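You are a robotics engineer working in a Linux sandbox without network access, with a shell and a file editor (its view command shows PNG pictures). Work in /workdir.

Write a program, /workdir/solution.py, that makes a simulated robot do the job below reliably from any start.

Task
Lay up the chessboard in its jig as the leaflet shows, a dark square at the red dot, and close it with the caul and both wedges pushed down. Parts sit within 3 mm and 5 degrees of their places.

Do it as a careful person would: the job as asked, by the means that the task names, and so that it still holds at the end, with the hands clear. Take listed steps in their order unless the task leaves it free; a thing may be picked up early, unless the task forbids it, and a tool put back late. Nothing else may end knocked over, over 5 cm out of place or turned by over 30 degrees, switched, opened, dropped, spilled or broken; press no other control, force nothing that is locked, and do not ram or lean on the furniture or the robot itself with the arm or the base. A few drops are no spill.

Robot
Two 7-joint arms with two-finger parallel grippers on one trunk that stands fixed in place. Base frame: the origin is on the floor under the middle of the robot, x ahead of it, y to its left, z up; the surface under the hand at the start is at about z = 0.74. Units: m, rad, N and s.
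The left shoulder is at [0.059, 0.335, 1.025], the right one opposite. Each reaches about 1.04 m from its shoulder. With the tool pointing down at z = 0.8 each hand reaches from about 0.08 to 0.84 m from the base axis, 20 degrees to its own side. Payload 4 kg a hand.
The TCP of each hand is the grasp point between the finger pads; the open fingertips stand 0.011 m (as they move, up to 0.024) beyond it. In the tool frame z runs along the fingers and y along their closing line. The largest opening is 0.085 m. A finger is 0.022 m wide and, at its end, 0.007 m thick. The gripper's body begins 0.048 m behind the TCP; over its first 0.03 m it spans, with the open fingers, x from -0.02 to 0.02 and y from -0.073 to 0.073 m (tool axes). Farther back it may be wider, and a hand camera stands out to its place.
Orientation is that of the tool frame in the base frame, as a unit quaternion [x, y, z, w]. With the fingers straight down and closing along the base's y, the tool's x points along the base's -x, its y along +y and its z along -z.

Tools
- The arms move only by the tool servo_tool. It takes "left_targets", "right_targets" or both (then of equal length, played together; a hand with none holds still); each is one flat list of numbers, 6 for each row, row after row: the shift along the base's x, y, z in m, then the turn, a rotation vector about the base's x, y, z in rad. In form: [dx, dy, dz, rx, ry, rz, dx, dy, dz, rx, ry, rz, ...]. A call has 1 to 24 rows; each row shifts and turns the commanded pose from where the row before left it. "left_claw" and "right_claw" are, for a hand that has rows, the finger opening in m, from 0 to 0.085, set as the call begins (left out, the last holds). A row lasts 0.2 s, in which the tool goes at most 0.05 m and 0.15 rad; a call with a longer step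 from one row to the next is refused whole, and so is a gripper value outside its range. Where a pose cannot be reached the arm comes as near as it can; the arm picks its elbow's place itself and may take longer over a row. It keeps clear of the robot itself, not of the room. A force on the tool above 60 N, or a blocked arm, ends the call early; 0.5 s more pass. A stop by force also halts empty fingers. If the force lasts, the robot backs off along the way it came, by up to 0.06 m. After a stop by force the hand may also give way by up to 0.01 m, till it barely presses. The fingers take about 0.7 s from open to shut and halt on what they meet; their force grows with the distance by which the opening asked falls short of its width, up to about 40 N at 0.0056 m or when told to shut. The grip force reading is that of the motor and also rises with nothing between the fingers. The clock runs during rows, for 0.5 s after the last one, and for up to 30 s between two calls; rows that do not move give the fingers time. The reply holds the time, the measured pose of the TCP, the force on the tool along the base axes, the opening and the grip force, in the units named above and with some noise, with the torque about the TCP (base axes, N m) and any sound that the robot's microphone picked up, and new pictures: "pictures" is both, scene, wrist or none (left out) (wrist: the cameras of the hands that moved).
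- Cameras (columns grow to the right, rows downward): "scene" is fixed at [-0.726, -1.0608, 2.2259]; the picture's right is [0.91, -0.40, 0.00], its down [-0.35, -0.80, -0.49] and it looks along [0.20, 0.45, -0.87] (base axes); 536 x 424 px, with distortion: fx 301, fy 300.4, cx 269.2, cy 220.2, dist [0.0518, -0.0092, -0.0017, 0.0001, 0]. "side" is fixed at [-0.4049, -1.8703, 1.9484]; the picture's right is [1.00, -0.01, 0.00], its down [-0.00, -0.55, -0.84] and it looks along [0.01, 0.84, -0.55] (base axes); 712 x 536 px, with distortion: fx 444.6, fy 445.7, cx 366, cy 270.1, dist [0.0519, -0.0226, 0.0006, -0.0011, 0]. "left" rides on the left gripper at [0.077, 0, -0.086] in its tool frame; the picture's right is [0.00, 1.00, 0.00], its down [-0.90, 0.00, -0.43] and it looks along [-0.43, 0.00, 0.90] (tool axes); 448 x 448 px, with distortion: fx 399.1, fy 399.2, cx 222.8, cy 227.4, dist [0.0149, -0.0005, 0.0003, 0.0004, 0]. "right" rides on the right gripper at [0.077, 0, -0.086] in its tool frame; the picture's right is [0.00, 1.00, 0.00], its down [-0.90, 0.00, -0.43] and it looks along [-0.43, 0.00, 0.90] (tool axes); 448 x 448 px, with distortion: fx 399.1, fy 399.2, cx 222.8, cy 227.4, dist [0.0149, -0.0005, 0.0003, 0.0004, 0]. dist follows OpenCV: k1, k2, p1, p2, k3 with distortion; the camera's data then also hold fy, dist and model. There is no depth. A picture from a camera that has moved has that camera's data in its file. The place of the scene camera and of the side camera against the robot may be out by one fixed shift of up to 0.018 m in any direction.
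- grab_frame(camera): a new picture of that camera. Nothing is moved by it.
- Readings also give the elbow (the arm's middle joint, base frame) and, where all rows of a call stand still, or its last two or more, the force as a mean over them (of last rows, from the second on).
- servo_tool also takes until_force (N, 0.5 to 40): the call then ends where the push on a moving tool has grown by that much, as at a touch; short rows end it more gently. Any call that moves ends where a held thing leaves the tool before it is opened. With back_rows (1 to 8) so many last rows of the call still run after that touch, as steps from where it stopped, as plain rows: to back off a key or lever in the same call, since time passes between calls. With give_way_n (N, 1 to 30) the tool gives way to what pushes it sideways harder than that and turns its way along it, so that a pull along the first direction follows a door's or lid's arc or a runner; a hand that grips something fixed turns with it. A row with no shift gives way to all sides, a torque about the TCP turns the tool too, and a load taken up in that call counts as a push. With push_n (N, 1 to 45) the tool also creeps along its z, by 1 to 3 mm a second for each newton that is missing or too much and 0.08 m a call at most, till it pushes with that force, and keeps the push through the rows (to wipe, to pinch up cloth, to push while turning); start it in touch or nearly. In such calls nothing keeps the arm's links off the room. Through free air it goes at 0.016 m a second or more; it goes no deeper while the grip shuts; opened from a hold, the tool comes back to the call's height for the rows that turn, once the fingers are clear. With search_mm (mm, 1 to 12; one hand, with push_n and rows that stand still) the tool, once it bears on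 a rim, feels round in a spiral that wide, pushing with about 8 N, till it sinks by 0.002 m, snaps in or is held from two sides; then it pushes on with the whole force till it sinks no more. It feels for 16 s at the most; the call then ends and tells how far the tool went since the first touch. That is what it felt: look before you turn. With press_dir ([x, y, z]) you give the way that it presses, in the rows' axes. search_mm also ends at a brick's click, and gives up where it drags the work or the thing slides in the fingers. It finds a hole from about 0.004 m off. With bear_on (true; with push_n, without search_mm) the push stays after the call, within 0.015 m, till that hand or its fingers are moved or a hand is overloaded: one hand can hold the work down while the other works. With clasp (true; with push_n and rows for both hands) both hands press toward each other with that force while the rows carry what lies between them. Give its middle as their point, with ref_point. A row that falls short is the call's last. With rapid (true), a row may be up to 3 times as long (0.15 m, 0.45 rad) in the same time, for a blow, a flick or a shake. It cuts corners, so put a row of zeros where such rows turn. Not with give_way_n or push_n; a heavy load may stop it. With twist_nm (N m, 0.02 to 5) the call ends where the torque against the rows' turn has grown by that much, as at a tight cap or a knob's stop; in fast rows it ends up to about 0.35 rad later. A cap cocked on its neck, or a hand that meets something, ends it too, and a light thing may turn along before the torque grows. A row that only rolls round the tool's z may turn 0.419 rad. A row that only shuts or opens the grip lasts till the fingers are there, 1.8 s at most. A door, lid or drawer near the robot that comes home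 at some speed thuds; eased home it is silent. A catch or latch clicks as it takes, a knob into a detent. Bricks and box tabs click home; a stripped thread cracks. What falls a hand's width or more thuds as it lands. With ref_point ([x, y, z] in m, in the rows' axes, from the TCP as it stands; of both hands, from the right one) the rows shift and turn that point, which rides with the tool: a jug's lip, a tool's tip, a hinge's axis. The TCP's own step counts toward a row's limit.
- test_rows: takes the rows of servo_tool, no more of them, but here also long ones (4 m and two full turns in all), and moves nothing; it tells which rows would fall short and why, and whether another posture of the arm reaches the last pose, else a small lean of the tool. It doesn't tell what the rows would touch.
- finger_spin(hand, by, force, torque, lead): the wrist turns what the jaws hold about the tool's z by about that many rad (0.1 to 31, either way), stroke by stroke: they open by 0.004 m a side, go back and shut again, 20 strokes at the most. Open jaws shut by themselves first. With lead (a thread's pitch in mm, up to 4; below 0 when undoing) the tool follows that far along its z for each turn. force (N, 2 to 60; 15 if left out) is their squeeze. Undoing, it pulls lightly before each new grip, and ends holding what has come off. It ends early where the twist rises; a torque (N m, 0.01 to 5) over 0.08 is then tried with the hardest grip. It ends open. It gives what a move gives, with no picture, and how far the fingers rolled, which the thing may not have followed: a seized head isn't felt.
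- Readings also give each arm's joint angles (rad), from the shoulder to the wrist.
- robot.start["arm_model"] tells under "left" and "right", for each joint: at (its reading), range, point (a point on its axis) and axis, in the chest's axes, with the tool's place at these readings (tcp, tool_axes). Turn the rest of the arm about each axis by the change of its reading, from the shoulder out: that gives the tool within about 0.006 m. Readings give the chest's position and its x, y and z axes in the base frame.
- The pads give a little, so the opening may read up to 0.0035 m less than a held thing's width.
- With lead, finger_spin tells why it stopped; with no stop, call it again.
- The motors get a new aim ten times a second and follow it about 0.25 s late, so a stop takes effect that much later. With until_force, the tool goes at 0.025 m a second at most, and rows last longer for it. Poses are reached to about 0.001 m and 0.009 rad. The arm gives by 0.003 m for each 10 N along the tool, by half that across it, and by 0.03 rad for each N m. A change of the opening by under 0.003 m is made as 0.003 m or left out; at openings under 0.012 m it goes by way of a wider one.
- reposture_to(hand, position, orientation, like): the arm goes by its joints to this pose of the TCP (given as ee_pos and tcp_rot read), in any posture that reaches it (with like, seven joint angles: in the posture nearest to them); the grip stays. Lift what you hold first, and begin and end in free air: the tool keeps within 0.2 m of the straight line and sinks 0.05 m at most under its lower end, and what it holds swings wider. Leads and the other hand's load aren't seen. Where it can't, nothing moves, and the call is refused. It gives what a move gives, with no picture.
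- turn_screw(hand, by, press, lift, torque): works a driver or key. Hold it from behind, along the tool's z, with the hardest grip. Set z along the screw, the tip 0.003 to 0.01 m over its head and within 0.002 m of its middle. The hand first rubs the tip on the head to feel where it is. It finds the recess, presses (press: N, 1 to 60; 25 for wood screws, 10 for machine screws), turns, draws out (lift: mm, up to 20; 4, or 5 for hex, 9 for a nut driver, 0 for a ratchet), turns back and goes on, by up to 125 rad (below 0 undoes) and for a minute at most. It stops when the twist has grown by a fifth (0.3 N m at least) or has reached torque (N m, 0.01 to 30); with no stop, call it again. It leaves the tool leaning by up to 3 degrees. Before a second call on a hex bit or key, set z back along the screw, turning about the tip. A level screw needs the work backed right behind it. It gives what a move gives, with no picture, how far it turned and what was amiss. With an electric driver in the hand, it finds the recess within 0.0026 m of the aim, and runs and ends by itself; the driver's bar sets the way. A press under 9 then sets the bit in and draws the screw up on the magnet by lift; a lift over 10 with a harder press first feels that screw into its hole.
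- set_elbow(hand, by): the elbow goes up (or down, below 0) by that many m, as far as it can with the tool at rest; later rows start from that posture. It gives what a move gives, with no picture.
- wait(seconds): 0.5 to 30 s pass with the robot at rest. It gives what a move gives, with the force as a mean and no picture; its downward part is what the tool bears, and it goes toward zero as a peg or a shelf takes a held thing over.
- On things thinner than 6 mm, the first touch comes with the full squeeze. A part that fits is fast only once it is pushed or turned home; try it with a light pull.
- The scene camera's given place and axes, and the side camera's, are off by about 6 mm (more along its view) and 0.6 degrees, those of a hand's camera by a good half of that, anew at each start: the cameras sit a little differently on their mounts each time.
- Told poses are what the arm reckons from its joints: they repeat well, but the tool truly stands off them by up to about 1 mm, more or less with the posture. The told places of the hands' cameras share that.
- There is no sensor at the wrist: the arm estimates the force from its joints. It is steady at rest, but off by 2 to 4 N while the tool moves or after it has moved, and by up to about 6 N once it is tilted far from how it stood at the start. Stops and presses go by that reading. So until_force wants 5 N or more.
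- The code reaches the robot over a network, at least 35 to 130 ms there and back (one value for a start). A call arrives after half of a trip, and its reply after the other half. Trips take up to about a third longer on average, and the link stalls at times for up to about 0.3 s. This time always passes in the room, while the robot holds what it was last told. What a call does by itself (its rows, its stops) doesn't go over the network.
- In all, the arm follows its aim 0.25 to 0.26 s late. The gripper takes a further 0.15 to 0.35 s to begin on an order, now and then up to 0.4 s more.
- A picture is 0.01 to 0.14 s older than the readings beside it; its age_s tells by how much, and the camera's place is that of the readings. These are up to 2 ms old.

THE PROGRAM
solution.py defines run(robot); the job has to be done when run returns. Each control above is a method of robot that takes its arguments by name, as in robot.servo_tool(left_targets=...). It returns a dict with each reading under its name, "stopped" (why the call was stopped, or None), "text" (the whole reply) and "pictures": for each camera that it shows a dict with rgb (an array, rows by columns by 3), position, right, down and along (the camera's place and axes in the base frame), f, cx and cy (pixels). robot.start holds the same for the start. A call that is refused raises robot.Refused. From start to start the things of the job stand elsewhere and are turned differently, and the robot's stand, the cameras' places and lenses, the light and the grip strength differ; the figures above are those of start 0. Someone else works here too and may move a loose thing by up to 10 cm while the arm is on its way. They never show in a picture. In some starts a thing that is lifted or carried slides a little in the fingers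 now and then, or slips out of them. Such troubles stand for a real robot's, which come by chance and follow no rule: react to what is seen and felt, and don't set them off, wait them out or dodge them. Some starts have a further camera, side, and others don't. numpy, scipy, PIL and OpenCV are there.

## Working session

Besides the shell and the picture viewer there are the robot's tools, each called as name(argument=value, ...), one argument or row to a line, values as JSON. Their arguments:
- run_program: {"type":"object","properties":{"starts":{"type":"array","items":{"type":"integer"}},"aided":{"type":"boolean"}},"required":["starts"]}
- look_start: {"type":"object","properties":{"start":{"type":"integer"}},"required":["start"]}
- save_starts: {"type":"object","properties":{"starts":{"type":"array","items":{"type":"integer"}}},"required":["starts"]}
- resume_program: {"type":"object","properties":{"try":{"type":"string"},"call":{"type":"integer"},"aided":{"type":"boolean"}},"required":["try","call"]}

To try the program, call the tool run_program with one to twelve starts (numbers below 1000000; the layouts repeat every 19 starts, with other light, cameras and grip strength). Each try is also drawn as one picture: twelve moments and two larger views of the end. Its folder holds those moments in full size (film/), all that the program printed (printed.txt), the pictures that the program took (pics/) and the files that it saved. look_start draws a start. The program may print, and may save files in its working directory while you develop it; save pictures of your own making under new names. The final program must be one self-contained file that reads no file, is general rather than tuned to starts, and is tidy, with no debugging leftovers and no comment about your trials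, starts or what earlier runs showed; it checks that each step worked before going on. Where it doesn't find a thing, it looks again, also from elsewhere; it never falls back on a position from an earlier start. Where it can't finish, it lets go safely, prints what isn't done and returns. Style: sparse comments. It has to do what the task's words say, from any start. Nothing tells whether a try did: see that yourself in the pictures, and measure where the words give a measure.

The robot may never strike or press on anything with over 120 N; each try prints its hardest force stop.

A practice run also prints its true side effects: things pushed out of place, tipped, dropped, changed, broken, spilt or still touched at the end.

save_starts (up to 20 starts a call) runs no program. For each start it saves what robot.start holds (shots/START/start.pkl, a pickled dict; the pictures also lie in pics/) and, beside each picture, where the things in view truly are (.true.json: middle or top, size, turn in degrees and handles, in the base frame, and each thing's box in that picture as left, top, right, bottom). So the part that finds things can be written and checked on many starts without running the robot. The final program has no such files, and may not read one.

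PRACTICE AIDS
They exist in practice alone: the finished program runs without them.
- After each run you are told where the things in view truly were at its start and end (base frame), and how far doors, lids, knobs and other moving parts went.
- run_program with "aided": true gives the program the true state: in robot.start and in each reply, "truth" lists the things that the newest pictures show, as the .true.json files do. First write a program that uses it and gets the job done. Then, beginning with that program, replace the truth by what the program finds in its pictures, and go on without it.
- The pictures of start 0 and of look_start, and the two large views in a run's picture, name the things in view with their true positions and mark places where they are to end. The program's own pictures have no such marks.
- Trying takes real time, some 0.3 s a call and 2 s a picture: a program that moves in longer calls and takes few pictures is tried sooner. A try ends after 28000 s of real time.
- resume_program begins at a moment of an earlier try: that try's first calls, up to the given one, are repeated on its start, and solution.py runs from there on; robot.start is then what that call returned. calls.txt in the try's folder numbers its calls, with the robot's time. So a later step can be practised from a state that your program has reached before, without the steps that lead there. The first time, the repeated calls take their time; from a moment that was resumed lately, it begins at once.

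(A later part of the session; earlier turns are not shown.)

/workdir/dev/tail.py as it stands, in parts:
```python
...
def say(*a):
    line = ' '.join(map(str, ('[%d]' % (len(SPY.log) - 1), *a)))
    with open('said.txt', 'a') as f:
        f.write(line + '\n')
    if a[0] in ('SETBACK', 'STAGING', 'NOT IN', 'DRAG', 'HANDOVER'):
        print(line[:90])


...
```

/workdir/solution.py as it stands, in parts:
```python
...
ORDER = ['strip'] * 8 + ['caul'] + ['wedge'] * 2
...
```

```bash
cd /workdir && sed -n 940,1250p solution.py
```

```text
EYE, GAZE = np.array([0.077, 0, -0.086]), np.array([-0.43, 0, 0.90])
LEANS = DEG * np.array(sorted(itertools.product((0, -12, 12, -24, 24, -36), (0, -12, 12, -24, 24)), key=norm))
PITCHES = np.array([0, 11, -11, 22, -22, 33, -33, 45, -45]) * DEG
HOVER = 0.075
RELEASE = 4 * MM

# How far toward the camera from a part's middle it may be gripped and how deep, in mm, the best first.
GRIPS = {'strip': ((0, 12, -12, 24, -24, 40, -40, 60, -60), (13, 9, 5.5)),
         'caul': ((25, 38, 52, 66), (10, 6.5)),
         'wedge': ((0, 2.5, -2.5, 7, -7, 13, -13), (14, 10, 7))}

# The tilt in degrees; in mm the low edge's height and distance from its wall, and the first and last shift to the fence.
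ENTRIES = {'strip': (3.5, 5.7, 3, 0, 0), 'caul': (3.5, 5.7, 3, 0, 4), 'wedge': (12, 16.1, 2.5, -1.6, 0)}


class Taking(collections.namedtuple('Taking', 'cost arm part T width opening')):
    @property
    def hover(self):
        return shifted(self.T, HOVER * Z)

    @property
    def held(self):
        return self.part.at(inverse(self.T) @ self.part.T)


Plan = collections.namedtuple('Plan', 'taking posture goal')


def set_down(bench):
    """The next part where the hand leaves it: a strip with a finger's room beside it, the caul midway in its gap."""
    part = bench.place(bench.done)
    short = {'strip': 17 * MM, 'caul': 2.5 * MM, 'wedge': 0}[part.kind]
    return part.at(shifted(part.T, -short * bench.jig.T[:3, 1]))


def entry(bench, part):
    """Poses of a part on its way into the jig: tilted above it, dipped in, against the wall, level, nearly down."""
    spot, jig = set_down(bench), bench.jig.T
    edge = shifted(jig, spot.middle - jig[:3, 3]) @ pose(-spot.shape.half * [1, 0, 1])
    T = min((spot.T @ pose(turn=flip) for flip in SYMMETRIES[part.kind]), key=lambda T: norm(turn_between(T, part.T)))
    tilt, dip, off, first, last = ENTRIES[part.kind]
    steps = [(off, first, dip + 20, tilt), (off, first, dip, tilt), (-1.5, first, dip, tilt),
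             (-1.2, first, dip, 0), (-0.3, last, 3, 0)]
    return [edge @ pose(MM * np.array(step[:3]), -step[3] * DEG * Y) @ inverse(edge) @ T for step in steps]


def overlook(T, kind):
    """Above a pose in the jig, where the camera sees both the held part and the walls it goes between."""
    toward_camera = unit(T[:3, 0] * [1, 1, 0])
    return shifted(T, 0.05 * Z + toward_camera * (-0.01 if kind == 'wedge' else 0.035))


def counter_grip(part, tool):
    """The pose and width with which a second hand grips a held part: by its far end and its other two faces."""
    along = part.T[:3, 0] * np.sign((part.middle - tool[:3, 3]) @ part.T[:3, 0])
    back = tool[:3, 1] * np.sign(tool[2, 1])
    back = unit(back - along * (back @ along))
    T = np.eye(4)
    T[:3, :3] = np.transpose([along, np.cross(along, back), -back])
    _, half_width, half_depth = np.abs(T[:3, :3].T @ part.T[:3, :3]) @ part.shape.half
    T[:3, 3] = part.middle + 0.05 * along + (half_depth - 12 * MM + finger_reach(2 * half_width)) * back
    return T, 2 * half_width


def bodies(T, opening, held=None):
    hand = Thing('hand', T, hand_shape(opening))
    return [hand, held.at(T @ held.T)] if held else [hand]


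class Planner:
    def __init__(self, bench, arms):
        self.bench, self.arms = bench, arms

    def clear(self, arm, movers, margin, *but):
        bench = self.bench
        other, = set(self.arms) - {arm}
        tall = bench.leaflets + (bodies(other.aim, other.opening, other.held) if other.held else bodies(other.park, OPEN))
        return clearance(movers, bench.things(*but, *bench.leaflets)) > margin and clearance(movers, tall) > 10 * MM

    def raised(self, T, height, opening, held):
        lowest = min(body.corners[..., 2].min() for body in bodies(T, opening, held))
        return shifted(T, max(0, self.bench.level + height - lowest) * Z)

    def route(self, arm, start, joints, goal, opening, held=None, but=()):
        """A clear path up, across and down, and the joint angles at its end; or None."""
        for height in (0.055, 0.08, 0.12, 0.2):
            ends = [self.raised(T, height, opening, held) for T in (start, goal)]
            blocked = False
            for long_way in (False, True):
                across = sweep(*ends, long_way)
                after = arm.rehearse([start, *across, goal], joints)
                if after is not None:
                    if all(self.clear(arm, bodies(T, opening, held), 10 * MM, *but) for T in across):
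                        return [*across, goal], after
                    blocked = True
            if not blocked:
                return None

    def vantages(self, arm, point, distance, yaws):
        """Poses from which the camera faces a point, the most upright first."""
        for (pitch, roll), yaw in itertools.product(LEANS, yaws):
            T = hand_pose((0, 0, 0), yaw, pitch, roll)
            T = shifted(T, point - apply(T, EYE + distance * GAZE))
            if arm.reaches(T) and self.clear(arm, bodies(T, OPEN), 0.02):
                yield T

    def pointings(self, arm, tip):
        """Poses with the shut fingertips at a point and square to the jig, the most upright first."""
        square = heading(self.bench.jig.T[:3, 0])
        yaws = sorted((square, square + np.pi), key=lambda yaw: abs(wrap(yaw - hand_angles(arm.aim)[0])))
        for pitch, yaw in itertools.product(PITCHES[:5], yaws):
            T = hand_pose(tip, yaw, pitch) @ pose(-finger_reach(0) * Z)
            if arm.reaches(shifted(T, HOVER * Z)) and arm.reaches(shifted(T, -0.02 * Z)):
                yield T

    def departures(self, arm):
        """Where a route may begin: as the arm stands, or else in a fresh posture."""
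        yield None, arm.aim, arm.joints
        for joints in arm.postures(arm.park):
            yield joints, arm.park, joints

    def grasps(self, part):
        """Ways to take hold of a part, as (cost, tool pose, width)."""
        axes, half = part.T[:3, :3].T, part.shape.half
        up = np.abs(axes[:, 2]).argmax()
        for across in (k for k in range(3) if k != up and half[k] < 0.03):
            z = axes[up] * np.sign(axes[up, 2])
            frame = pose(part.middle)
            frame[:3, :3] = np.transpose([np.cross(axes[across], z), axes[across], z])
            tip = pose(-finger_reach(2 * half[across]) * Z)
            on_taper = part.kind == 'wedge' and across > 0
            offsets, depths = map(enumerate, GRIPS[part.kind])
            for flip, pitch, (i, offset), (j, depth) in itertools.product((0, np.pi), PITCHES, offsets, depths):
                T = frame @ pose(turn=flip * Z) @ hand_pose((-offset * MM, 0, half[up] - depth * MM), 0, pitch) @ tip
                yield abs(pitch) / (11 * DEG) + 0.5 * i + j * j + 6 * on_taper, T, 2 * half[across]

    def takings(self, parts):
        """Grasps that an arm reaches, with wide and narrow openings, the best first."""
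        options = []
        for part in parts:
            for (cost, T, width), arm in itertools.product(self.grasps(part), self.arms):
                if arm.reaches(T) and arm.reaches(shifted(T, HOVER * Z)):
                    turn = abs(wrap(heading(T[:3, 1]) - heading(arm.aim[:3, 1])))
                    cost += norm(T[:3, 3] - arm.aim[:3, 3]) + 0.2 * turn + 2 * (arm.side * part.middle[1] < -0.05)
                    options += [Taking(cost + 1.5 * k, arm, part, T, width, width + 2 * spare)
                                for k, spare in enumerate((7 * MM, 4.5 * MM, 2.5 * MM))]
        return sorted(options, key=lambda option: option.cost)

    def roomy(self, taking, *but):
        return self.clear(taking.arm, bodies(taking.T, taking.opening), 1.5 * MM, *but)

    def plan(self, takings, targets):
        """The first taking with a way to it and on to one of the poses that targets(taking) gives for the tool."""
        for attempt in range(3):
            budget = 25
            for taking in takings:
                arm, part = taking.arm, taking.part
                goals = list(itertools.islice(targets(taking), 3))
                if not goals or not self.roomy(taking, part):
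                    continue
                budget -= 1
                departure = next(itertools.islice(self.departures(arm), attempt, None), None)
                if budget < 0 or not departure:
                    break
                way = self.route(arm, *departure[1:], taking.hover, taking.opening)
                joints = way and arm.rehearse([taking.hover, taking.T], way[1])
                for goal in goals if way and joints is not None else []:
                    if self.route(arm, taking.T, joints, goal, taking.width, taking.held, [part]):
                        return Plan(taking, departure[0], goal)

    def fits(self, arm, T, width, *but):
        """Whether the hand can stand at a pose and open there."""
        return T[2, 2] < -0.55 and arm.reaches(T) and self.clear(arm, bodies(T, width + RELEASE), 0.5 * MM, *but)

    def laying(self, parts):
        """A plan that takes one of the parts straight to the next place in the jig."""
        spot = set_down(self.bench)

        def targets(taking):
            for flip in SYMMETRIES[spot.kind] if spot.kind != 'wedge' or taking.width > 0.025 else []:
                T = spot.T @ pose(turn=flip) @ inverse(taking.held.T)
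                if taking.arm.reaches(overlook(T, spot.kind)) and self.fits(taking.arm, T, taking.width, taking.part):
                    yield overlook(T, spot.kind)

        return self.plan(self.takings(filter(upright, parts)), targets)

    def spots(self, arm, held, width, places, rests, *but):
        """Tool poses above those of the places where a held part can be set down in one of the rests."""
        for rest, flip in itertools.product(rests, SYMMETRIES[held.kind]):
            T = rest @ pose(turn=flip) @ inverse(held.T)
            lowest = bodies(T, width + RELEASE)[0].corners[..., 2].min()
            for place in places if T[2, 2] < -0.55 and lowest > MM else []:
                above = shifted(place @ T, 0.04 * Z)
                if arm.reaches(above) and self.fits(arm, place @ T, width, *but):
                    yield above

    def staging(self, parts, rests):
        """A plan that takes one of the parts to a free place on the table and leaves it in one of the rests."""
        places = {arm: self.bench.free_places(parts[0].kind, arm.side) for arm in self.arms}
        return self.plan(self.takings(parts), lambda t: self.spots(t.arm, t.held, t.width, places[t.arm], rests, t.part))

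    def passing(self, parts):
        """A plan that holds out a long part, by one end and rolled aside, for the other hand to take."""
        def targets(taking):
            other, = set(self.arms) - {taking.arm}
            pitch = np.arcsin(taking.held.T[2, 0] * -np.sign(taking.held.T[0, 0]))
            for x, yaw in itertools.product((0.45, 0.52), (0, np.pi)) if taking.held.T[0, 3] < -0.03 else []:
                rolled = pose((x, 0, self.bench.level + 0.085), -taking.arm.side * np.pi / 4 * X)
                T = rolled @ hand_pose((0, 0, 0), yaw, pitch)
                if taking.arm.reaches(T) and other.reaches(counter_grip(taking.held.at(T @ taking.held.T), T)[0]):
                    yield T

        return self.plan(self.takings(parts), targets)

    def slides(self, part):
        """Level shifts of a part, past everything else, after which it can be gripped; the best first."""
        bench, options = self.bench, []
        for distance, angle in itertools.product((0.03, 0.07, 0.12), heading(part.T[:3, 0]) + np.arange(8) * np.pi / 4):
            shift = distance * np.array([np.cos(angle), np.sin(angle), 0])
            way = [part.at(shifted(part.T, share * shift + 2 * MM * Z)) for share in np.linspace(0, 1, 9)]
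            before, after = (min(clearance([some], bench.things(part)) for some in ends) for ends in (way[:1], way))
            if after > min(before, 0) - MM and (bench.perched(part) or bench.cluttered(way[-1]) <= bench.cluttered(part)):
                costs = (taking.cost for taking in self.takings(way[-1:])[:300] if self.roomy(taking, part))
                options += [(cost + 10 * distance, shift) for cost in itertools.islice(costs, 1)]
        return [shift for _, shift in sorted(options, key=lambda option: option[0])]

    def touches(self, arm, part, shift):
        """Poses with the edge of the shut fingertips on top of a part, from which the hand can make a shift."""
        yaws = hand_angles(arm.aim)[0] + np.array([0, 1, -1, 2, -2, 3, -3, 4]) * np.pi / 4
        top = part.middle + np.abs(part.T[2, :3]) @ (part.shape.half * (np.abs(part.T[2, :3]) > 0.7)) * Z
        for pitch, share, yaw in itertools.product(PITCHES, (0, 0.4, -0.4), yaws):
            at = top + share * part.shape.half[0] * part.T[:3, 0]
            T = hand_pose(at, yaw, pitch) @ pose(-finger_reach(0) * Z - np.sign(pitch) * 11 * MM * X)
            ends = [T, shifted(T, 0.04 * Z), shifted(T, shift)]
            if all(arm.reaches(end) and self.clear(arm, bodies(end, 0.0), 2 * MM, part) for end in ends):
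                yield T


# ---------------------------------------------------------------- the job

class Job:
    def __init__(self, robot):
        self.robot = robot
        self.arms = [Arm(robot, 'left'), Arm(robot, 'right')]
        self.bench = Bench()
        self.planner = Planner(self.bench, self.arms)
        self.ready = False
        self.record = self.failures = 0

    def reposture(self, arm, joints):
        """Take up a fresh posture at the parking place, going there by the joints from high up."""
        high = shifted(arm.aim, arm.park[:3, 3] + 0.1 * X - arm.aim[:3, 3])
        route = self.planner.route(arm, arm.aim, arm.joints, high, arm.opening)
        arm.follow(route[0] if route else [shifted(arm.aim, (high[2, 3] - arm.aim[2, 3]) * Z)])
        arm.reposture(arm.park, joints)

    def travel(self, arm, goals, opening=OPEN, **options):
        """Take the empty hand to the first of the poses that it has a way to; False if there's none."""
        def way(start, joints):
            return next(filter(None, (self.planner.route(arm, start, joints, goal, opening) for goal in goals)), None)

        goals = list(itertools.islice(goals, 12))
        route = way(arm.aim, arm.joints)
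        for fresh in arm.postures(arm.park):
            if not route and way(arm.park, fresh):
                self.reposture(arm, fresh)
                route = way(arm.aim, arm.joints)
        if route:
            arm.move(route[0], claw=opening, **options)
        return bool(route)

    def make_room(self, arm):
        for other in self.arms:
            if other is not arm and other.off(other.park, 0.02, 0.1):
                self.travel(other, [other.park])

    def survey(self):
        views = []
        for arm in self.arms:
            for x, y in ((0.48, 0.15), (0.75, 0.15), (0.75, 0.46), (0.48, 0.46)):
                if self.travel(arm, [arm.lookout(x, y)], picture=True):
                    views.append(arm.view())
        return views

    def look_at(self, arm, point, distance, yaws):
        self.make_room(arm)
        if self.travel(arm, self.planner.vantages(arm, point, distance, yaws), picture=True):
            return [arm.view()]
        return []

    def look_around(self):
        """Views of the table from other places than the survey's, and farther out."""
        points = ((0.6, 0.2), (0.3, 0.12), (0.33, 0.45), (0.6, 0.68), (0.85, 0.5))
        return [view for arm in self.arms for x, y in points
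                for view in self.look_at(arm, np.array([x, y * arm.side, self.bench.level]), 0.4, arm.quarters())]

    def glance(self):
        """A view of the place where a hand was last at work."""
        arm = max(self.arms, key=lambda arm: norm(arm.aim[:3, 3] - arm.park[:3, 3]))
        return self.look_at(arm, np.r_[arm.aim[:2, 3], self.bench.level], 0.33, arm.quarters())

    def inspect(self):
        """Two views of the jig."""
        arm = min(self.arms, key=lambda arm: norm(arm.aim[:3, 3] - self.bench.centre))
        return [view for yaw in arm.quarters()[:2] for view in self.look_at(arm, self.bench.centre, 0.29, [yaw])]

    def prepare(self):
        """Find the jig, fit both cameras to it and find the parts."""
        bench = self.bench
        for arm in self.arms:
            arm.camera = Camera()
```

```bash
cd /workdir && sed -n 1250,1560p solution.py
```

```text
            arm.camera = Camera()
            if abs(arm.joints[0]) > np.pi / 2:
                self.reposture(arm, next(arm.postures(arm.park)))
        views = self.survey()
        bench.find_fixtures(views)
        if self.failures:
            views += self.look_around()
            bench.find_fixtures(views)
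        if not bench.jig:
            raise Setback('the jig was not found')
        for arm in reversed(self.arms):
            for yaw in (180, 90, 0, -90):
                views += self.look_at(arm, bench.centre, 0.29, [yaw * DEG])
            met = bench.calibrate(arm.camera, [view for view in views if view.camera is arm.camera])
            if met < 0.7:
                raise Setback('the jig was not seen clearly')
        if not bench.find_dot(views):
            raise Setback('the red dot was not found')
        bench.search(views)
        bench.map_clutter(views)
        self.ready = True

    def fetch(self, planning, plan):
        """Pick up the plan's part, planning anew from a close look, and carry it to the goal."""
        bench, kind = self.bench, plan.taking.part.kind
        for _ in range(3):
            arm = plan.taking.arm
            self.make_room(arm)
            if plan.posture is not None:
                self.reposture(arm, plan.posture)
            if not self.travel(arm, [plan.taking.hover], picture=True):
                raise Setback('no way to the %s was found' % kind)
            part = bench.confirm(plan.taking.part, [arm.view()])
            plan = part and planning([part])
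            if not plan:
                raise Setback('the %s is not as it was' % kind)
            if plan.taking.arm is arm and plan.posture is None and not arm.off(plan.taking.hover, 0.015, 0.2):
                break
        else:
            raise Setback('the hand did not settle over the %s' % kind)
        taking = plan.taking
        arm.move([taking.hover], claw=taking.opening)
        arm.move([shifted(taking.T, 0.025 * Z)], until_force=10, picture=True)
        if not bench.stays(part, arm.view()):
            raise Setback('the %s has moved' % kind)
        arm.move([taking.T], until_force=10)
        arm.trim(taking.T)
        arm.grip(0)
        if abs(arm.opening - taking.width) > 3.5 * MM:
            raise Setback('the grip missed the %s' % kind)
        bench.loose.remove(part)
        arm.held = taking.held
        self.carry(arm, [plan.goal])
        return arm

    def carry(self, arm, goals):
        for goal in goals:
            route = self.planner.route(arm, arm.aim, arm.joints, goal, arm.opening, arm.held)
            if route:
                return arm.move(route[0], picture=True)
        raise Setback('no way to carry the %s was found' % arm.held.kind)

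    def insert(self, arm):
        """Put the held part between its walls: one end first, against its wall, then the other."""
        bench, above = self.bench, arm.aim
        for _ in range(3):
            view = arm.view()
            held = bench.in_hand(arm.held, view)
            if not held:
                raise Setback('the %s is not seen in the hand' % arm.held.kind)
            arm.held = held
            bench.sight_jig(view, arm.load)
            tilted, dipped, against, level, down = [T @ inverse(held.T) for T in entry(bench, arm.load)]
            if not self.planner.clear(arm, bodies(down, arm.opening), -MM):
                raise Setback('the %s has slid in the hand' % held.kind)
            arm.move([tilted])
            arm.trim(tilted)
            if not arm.feel([dipped], 8):
                arm.feel([against], 8, step=MM)
                arm.move([shifted(level, (arm.aim - against)[:3, 3])], turn=0.03)
                if not arm.feel([down], 12, step=2 * MM):
                    arm.feel([shifted(down, -8 * MM * Z)], 7, step=2 * MM)
                if (arm.T - down)[2, 3] < (5 * MM if held.kind == 'wedge' else 0):
                    return
            arm.move([shifted(arm.aim, 0.035 * Z), above], picture=True)
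        raise Setback('the %s does not go in' % held.kind)

    def lower(self, arm):
        """Lower the held part until it bears on what is below."""
        arm.feel([shifted(arm.aim, (self.bench.level - 8 * MM - arm.load.corners[..., 2].min()) * Z)], 7)

    def let_go(self, arm):
        part = arm.load
        arm.held = None
        self.bench.loose.append(part)
        arm.grip(arm.opening + RELEASE)
        return self.check(arm, part)

    def check(self, arm, part):
        """Lift the hand off a part; returns the part as it is then seen."""
        arm.move([shifted(arm.aim, 0.03 * Z)], step=0.01)
        arm.move([shifted(arm.aim, (HOVER - 0.03) * Z)], claw=OPEN, picture=True)
        seen = self.bench.confirm(part, [arm.view()])
        if not seen:
            raise Setback('the %s is not where it was left' % part.kind)
        return seen

    def poke(self, tip, push, force):
        """Bring shut fingertips down to a point and push on; returns the arm and whether it met the force."""
        for arm in sorted(self.arms, key=lambda arm: norm(arm.aim[:3, 3] - tip)):
            self.make_room(arm)
            if self.travel(arm, self.planner.pointings(arm, tip + 0.03 * Z), 0.0):
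                arm.move([shifted(arm.aim, -0.03 * Z)], until_force=10)
                met = arm.feel([shifted(arm.aim, push)], force, step=2 * MM)
                arm.move([shifted(arm.T, -8 * MM * unit(push))], step=2 * MM)
                return arm, met
        raise Setback('the jig is out of reach')

    def drive_home(self, part):
        """Push a strip toward the fence, or a wedge down; returns the part as it is then seen."""
        home, way = self.bench.place(self.bench.done), self.bench.jig.T[:3, 1]
        half, gap = home.shape.half, (home.middle - part.middle) @ way
        if part.kind == 'wedge':
            arm, met = self.poke(part.middle + (half[2] + 6 * MM) * Z, -0.03 * Z, 25)
            if not met:
                raise Setback('the wedge was not felt')
        else:
            behind = home.middle - (half[2] - 7 * MM) * Z - (gap + half[1] + 0.02) * way
            arm, _ = self.poke(behind, (gap + 0.014) * way, 8)
        part.T = home.T
        return self.check(arm, part)

    def set_aside(self, arm):
        """Carry what a hand holds to a free place on the table."""
        kind = arm.held.kind
        spots = self.planner.spots(arm, arm.held, arm.opening, self.bench.free_places(kind, arm.side), list(resting(kind)))
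        self.carry(arm, itertools.islice(spots, 24))

    def hand_over(self, giver):
        """Pass the held part to the other hand, which takes it by its other two faces; returns that arm."""
        taker, = set(self.arms) - {giver}
        giver.held = self.bench.in_hand(giver.held, giver.view()) or giver.held
        part = giver.load
        T, width = counter_grip(part, giver.T)
        if not self.travel(taker, [T @ pose(-0.06 * Z)], width + 0.024):
            raise Setback('the hands cannot meet')
        taker.move([T], until_force=10)
        taker.grip(0)
        if abs(taker.opening - width) > 3.5 * MM:
            raise Setback('the grip missed the %s' % part.kind)
        taker.held, giver.held = part.at(inverse(taker.T) @ part.T), None
        giver.grip(giver.opening + 0.024)
        giver.move([giver.aim @ pose(-0.06 * Z)])
        self.travel(giver, [giver.park])
        return taker

    def drag(self, part):
        """Press on a part that can't be gripped where it lies, and slide it to where it can."""
        arms = sorted(self.arms, key=lambda arm: norm(arm.shoulder - part.middle))
        for shift, arm in itertools.product(self.planner.slides(part)[:4], arms):
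            self.make_room(arm)
            if self.travel(arm, (shifted(T, 0.04 * Z) for T in self.planner.touches(arm, part, shift)), 0.0, picture=True):
                if not self.bench.stays(part, arm.view()) or not arm.feel([shifted(arm.aim, -0.051 * Z)], 6):
                    raise Setback('the %s has moved' % part.kind)
                pressing = shifted(arm.aim, -3.5 * MM * Z)
                arm.follow([pressing, shifted(pressing, shift)], step=5 * MM)
                part.T = shifted(part.T, shift)
                return self.check(arm, part)
        raise Setback('no way to take the %s was found' % part.kind)

    def restage(self, part):
        """Put a part where and how it can be taken to the jig, or else a step nearer to that."""
        rests = list(resting(part.kind))
        plannings = [functools.partial(self.planner.staging, rests=some) for some in (rests[:1], rests[1:3], rests[3:])]
        if part.kind != 'wedge' and not upright(part):
            plannings[0] = self.planner.passing
        for planning in plannings:
            plan = planning([part])
            if plan:
                arm = self.fetch(planning, plan)
                if planning == self.planner.passing:
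                    arm = self.hand_over(arm)
                    self.set_aside(arm)
                self.lower(arm)
                return self.let_go(arm)
        return self.drag(part)

    def study(self, part):
        """Look closely, from three sides, at a part that lies in an unusual way."""
        arm = min(self.arms, key=lambda arm: norm(arm.shoulder - part.middle))
        yaws = hand_angles(arm.aim)[0] + np.array([0, 2, -2])
        part = self.bench.confirm(part, [view for yaw in yaws for view in self.look_at(arm, part.middle, 0.22, [yaw])])
        if not part:
            raise Setback('a part is not where it seemed to be')
        return part

    def lay(self, parts):
        """Lay one of the parts in the jig and return it, or else clear the way for that."""
        bench, kind = self.bench, parts[0].kind
        odd = sorted(filter(bench.perched, bench.loose), key=lambda part: -part.middle[2])
        plan = not odd and self.planner.laying(parts)
        if not plan:
            part = (odd or parts)[self.failures // 4 % len(odd or parts)]
            if odd or not upright(part):
                part = self.study(part)
                plan = part.kind == kind and len(odd) < 2 and self.planner.laying([part])
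            if not plan:
                self.restage(part)
                return None
        arm = self.fetch(self.planner.laying, plan)
        self.insert(arm)
        part = self.let_go(arm)
        if not bench.entered(part):
            raise Setback('the %s did not go in' % kind)
        return part

    def advance(self):
        """Take the next step toward having one more part in its place."""
        bench, kind = self.bench, ORDER[self.bench.done]
        parts = [part for part in bench.loose if part.kind == kind]
        if not parts:
            raise Setback('no %s was found' % kind)
        part = max(filter(bench.entered, parts), key=lambda part: bench.error(part)[1], default=None) or self.lay(parts)
        if not part:
            return
        if kind == 'wedge' or not bench.at_home(part):
            part = self.drive_home(part)
        if not bench.at_home(part):
            raise Setback('the %s is not in its place' % kind)
        bench.loose.remove(part)
        bench.done += 1

    def free(self, arm):
        """Set down what a hand holds and draw the hand up."""
        arm.halt()
        if arm.held and arm.opening > 8 * MM:
            try:
                arm.move([self.planner.raised(arm.aim, 0.055, arm.opening, arm.held)], picture=True)
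                arm.held = self.bench.in_hand(arm.held, arm.view()) or arm.held
                self.set_aside(arm)
            except Setback:
                arm.halt()
        if arm.held and arm.opening > 8 * MM:
            self.lower(arm)
            self.bench.loose.append(arm.load)
        arm.held = None
        if 8 * MM < arm.opening < OPEN - RELEASE:
            arm.grip(arm.opening + RELEASE)
        arm.follow([self.planner.raised(arm.aim, 0.075, arm.opening, None)], step=0.02)

    def recover(self):
        """Free the hands and look until every part is accounted for; after repeated failures, begin afresh."""
        bench = self.bench
        for arm in sorted(self.arms, key=lambda arm: bool(arm.held)):
            self.free(arm)
        if not self.ready:
            return
        looks = [self.glance, self.inspect, self.survey, self.look_around]
        if self.failures % 3 == 0:
            for arm in self.arms:
                self.reposture(arm, next(arm.postures(arm.park)))
            views = self.survey() + self.inspect()
            bench.loose = []
            bench.search(views)
            if bench.complete:
                return bench.review(views)
            looks = [self.look_around]
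        for look in looks:
            bench.take_stock(look())
            if bench.complete:
                break

    def work(self):
        """Go on from whatever state the bench is in until the board is laid up and closed."""
        bench = self.bench
        if self.failures:
            self.recover()
        if not self.ready:
            self.prepare()
        for _ in range(40):
            if bench.done == len(ORDER):
                bench.review(self.inspect())
            if bench.done == len(ORDER):
                return
            self.advance()
            if bench.done > self.record:
                self.record, self.failures = bench.done, 0
        raise Setback('the parts do not stay in their places')

    def run(self):
        troubles, trouble = (Setback, self.robot.Refused), None
        while self.failures < 11:
            try:
                self.work()
                break
            except troubles as error:
                trouble = error
                self.failures += 1
        for arm in self.arms:
            with contextlib.suppress(*troubles):
                self.free(arm)
                self.travel(arm, [arm.park])
        if self.bench.done < len(ORDER):
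            print('Not done: %s; still to lay: %s.' % (trouble, ', '.join(ORDER[self.bench.done:])))


def run(robot):
    Job(robot).run()
```

```bash
cd /workdir && cat dev/build.py; cat dev/ok.py; ls runs/021_start142; head -30 runs/021_start142/calls.txt; grep -c . runs/021_start142/calls.txt; grep -i -n "left the\|slip\|stopped" runs/021_start142/calls.txt | head
```

```text
import sys, glob, re
# build.py final | dev [extra.py]
mode=sys.argv[1]
text='\n'.join(open(f).read() for f in sorted(glob.glob('/workdir/src/*.py')))
if mode=='final':
    text=''.join(l for l in text.splitlines(True) if not l.strip().startswith('say('))
else:
    for f in sys.argv[2:]: text+='\n\n'+open(f).read()
    text+=open('/workdir/dev/tail.py').read()
open('/workdir/solution.py','w').write(text)
compile(text,'solution.py','exec'); print(len(text.splitlines()),'lines')
import sys,glob,pickle,re,numpy as np
# verdict from the last truth in an aided log
for run in sorted(glob.glob('/workdir/runs/%s*'%sys.argv[1])):
    log=pickle.load(open(run+'/log.pkl','rb')); T=[t for t in log[-1][2].get('truth',[])]
    S=sorted([t for t in T if t['name']=='checkered strip'],key=lambda t:-t['centre'][1]); C=[t for t in T if t['name']=='red caul']; W=sorted([t for t in T if t['name']=='cherry wedge'],key=lambda t:t['centre'][0])
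    if (len(S),len(C),len(W))!=(8,1,2): print(run[14:],'count',len(S),len(C),len(W)); continue
    x=round((S[0]['centre'][0]-.005)/.05)*.05+.005; f=round((S[0]['centre'][1]+.012-.038)/.05)*.05+.038
    want=[(x,f-.012-.024*k,.761) for k in range(8)]+[(x,f-.2,.767),(x-.052,f-.2193,.773),(x+.052,f-.2193,.773)]
    e=np.array([t['centre'] for t in S+C+W])-want
    yaw=[(t['yaw']+180*(t.get('tilt',0)>170 and 'strip' in t['name'])-w+180)%360-180 for t,w in zip(S+W,[-90,90]*4+[-90,-90])]+[abs(C[0]['yaw'])-90]
    said=open(run+'/said.txt').read()
    print(run[14:],'max mm',(np.abs(e).max(0)*1000).round(1),'yaw',max(map(abs,yaw)),'tilt',max(t.get('tilt',0) for t in S+C+W),'setbacks',said.count('SETBACK'),'OK' if np.linalg.norm(e,axis=1).max()<.003 and max(map(abs,yaw))<5 else 'BAD')
calls.txt
film
film.png
log.pkl
pics
printed.txt
said.txt
solution.py
1 5.5 s servo_tool
2 7.2 s servo_tool
3 9.9 s servo_tool
4 12.9 s servo_tool
5 15.7 s servo_tool
6 21.2 s servo_tool
7 22.9 s servo_tool
8 25.7 s servo_tool
9 28.6 s servo_tool
10 31.4 s servo_tool
11 39.8 s servo_tool
12 43.7 s servo_tool
13 49.2 s servo_tool
14 53.3 s servo_tool
15 57.3 s servo_tool
16 61.8 s servo_tool
17 66.2 s servo_tool
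18 70.3 s servo_tool
19 74.3 s servo_tool
20 80.0 s servo_tool
21 84.1 s servo_tool
22 111.5 s servo_tool
23 114.4 s servo_tool
24 116.7 s servo_tool
25 119.5 s servo_tool
26 121.5 s servo_tool
27 122.6 s servo_tool
28 124.8 s servo_tool
29 130.3 s servo_tool
30 132.0 s servo_tool
478
```

```bash
cd /workdir && grep -n "SETBACK" -B6 -A6 src/f_job.py; grep -h SETBACK runs/021*/said.txt | sed 's/^\[[0-9]*\] //' | cut -c1-200 | sort | uniq -c; for f in src/*.py; do tail -c 30 $f | xxd | tail -1; head -3 $f; done
```

```text
377-        troubles, trouble = (Setback, self.robot.Refused), None
378-        while self.failures < 11:
379-            try:
380-                self.work()
381-                break
382-            except troubles as error:
383:                say('SETBACK', error)
384-                trouble = error
385-                self.failures += 1
386-        for arm in self.arms:
387-            with contextlib.suppress(*troubles):
388-                self.free(arm)
389-                self.travel(arm, [arm.park])
      1 SETBACK stopped in row 1 (left hand): the held thing left the tool; the commanded pose is now the measured one
      1 SETBACK stopped in row 1 (right hand): the held thing left the tool; the commanded pose is now the measured one
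      1 SETBACK stopped in row 11 (right hand): the held thing left the tool; the commanded pose is now the measured one
      1 SETBACK stopped in row 13 (right hand): the held thing left the tool; the commanded pose is now the measured one
      1 SETBACK stopped in row 14 (left hand): the held thing left the tool; the commanded pose is now the measured one
      2 SETBACK stopped in row 2 (left hand): the held thing left the tool; the commanded pose is now the measured one
      1 SETBACK stopped in row 2 (right hand): the held thing left the tool; the commanded pose is now the measured one
      1 SETBACK stopped in row 4 (right hand): the held thing left the tool; the commanded pose is now the measured one
      1 SETBACK stopped in row 5 (left hand): the held thing left the tool; the commanded pose is now the measured one
      1 SETBACK stopped in row 6 (left hand): the held thing left the tool; the commanded pose is now the measured one
      1 SETBACK stopped in row 6 (right hand): the held thing left the tool; the commanded pose is now the measured one
      1 SETBACK stopped in row 7 (left hand): the held thing left the tool; the commanded pose is now the measured one
      1 SETBACK stopped in row 7 (right hand): the held thing left the tool; the commanded pose is now the measured one
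      1 SETBACK stopped in row 8 (right hand): the held thing left the tool; the commanded pose is now the measured one
      1 SETBACK stopped in row 9 (right hand): the held thing left the tool; the commanded pose is now the measured one
      4 SETBACK the strip has moved
      1 SETBACK the wedge is not in its place
"""Lay up a chessboard in its jig: eight strips, the caul, two wedges."""
import collections
import contextlib

# ---------------------------------------------------------------- pictures


# ---------------------------------------------------------------- finding things


# ---------------------------------------------------------------- arms


# ---------------------------------------------------------------- planning


# ---------------------------------------------------------------- the job
bash: xxd: command not found
bash: xxd: command not found
bash: xxd: command not found
bash: xxd: command not found
bash: xxd: command not found
bash: xxd: command not found
```

```bash
cd /workdir && python - <<'E'
p='src/f_job.py'; s=open(p).read()
s=s.replace("""                say('SETBACK', error)
                trouble = error
""","""                say('SETBACK', error)
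                print('Setback with %d of %d parts laid: %s.' % (self.bench.done, len(ORDER), error))
                trouble = error
""")
open(p,'w').write(s)
p='dev/build.py'; s=open(p).read()
s=s.replace("if mode=='final':","text=re.sub(r'\\n{4,}','\\n\\n\\n',text)\nif mode=='final':")
open(p,'w').write(s)
E
python dev/build.py final && tail -28 solution.py && awk 'length>125' solution.py | wc -l; grep -n "truth\|open(\|say(" solution.py; python -m pyflakes solution.py 2>&1 | head; cp solution.py dev/final_v1.py
```

```text
1555 lines
                bench.review(self.inspect())
            if bench.done == len(ORDER):
                return
            self.advance()
            if bench.done > self.record:
                self.record, self.failures = bench.done, 0
        raise Setback('the parts do not stay in their places')

    def run(self):
        troubles, trouble = (Setback, self.robot.Refused), None
        while self.failures < 11:
            try:
                self.work()
                break
            except troubles as error:
                print('Setback with %d of %d parts laid: %s.' % (self.bench.done, len(ORDER), error))
                trouble = error
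                self.failures += 1
        for arm in self.arms:
            with contextlib.suppress(*troubles):
                self.free(arm)
                self.travel(arm, [arm.park])
        if self.bench.done < len(ORDER):
            print('Not done: %s; still to lay: %s.' % (trouble, ', '.join(ORDER[self.bench.done:])))


def run(robot):
    Job(robot).run()
0
python3.13: No module named pyflakes
```

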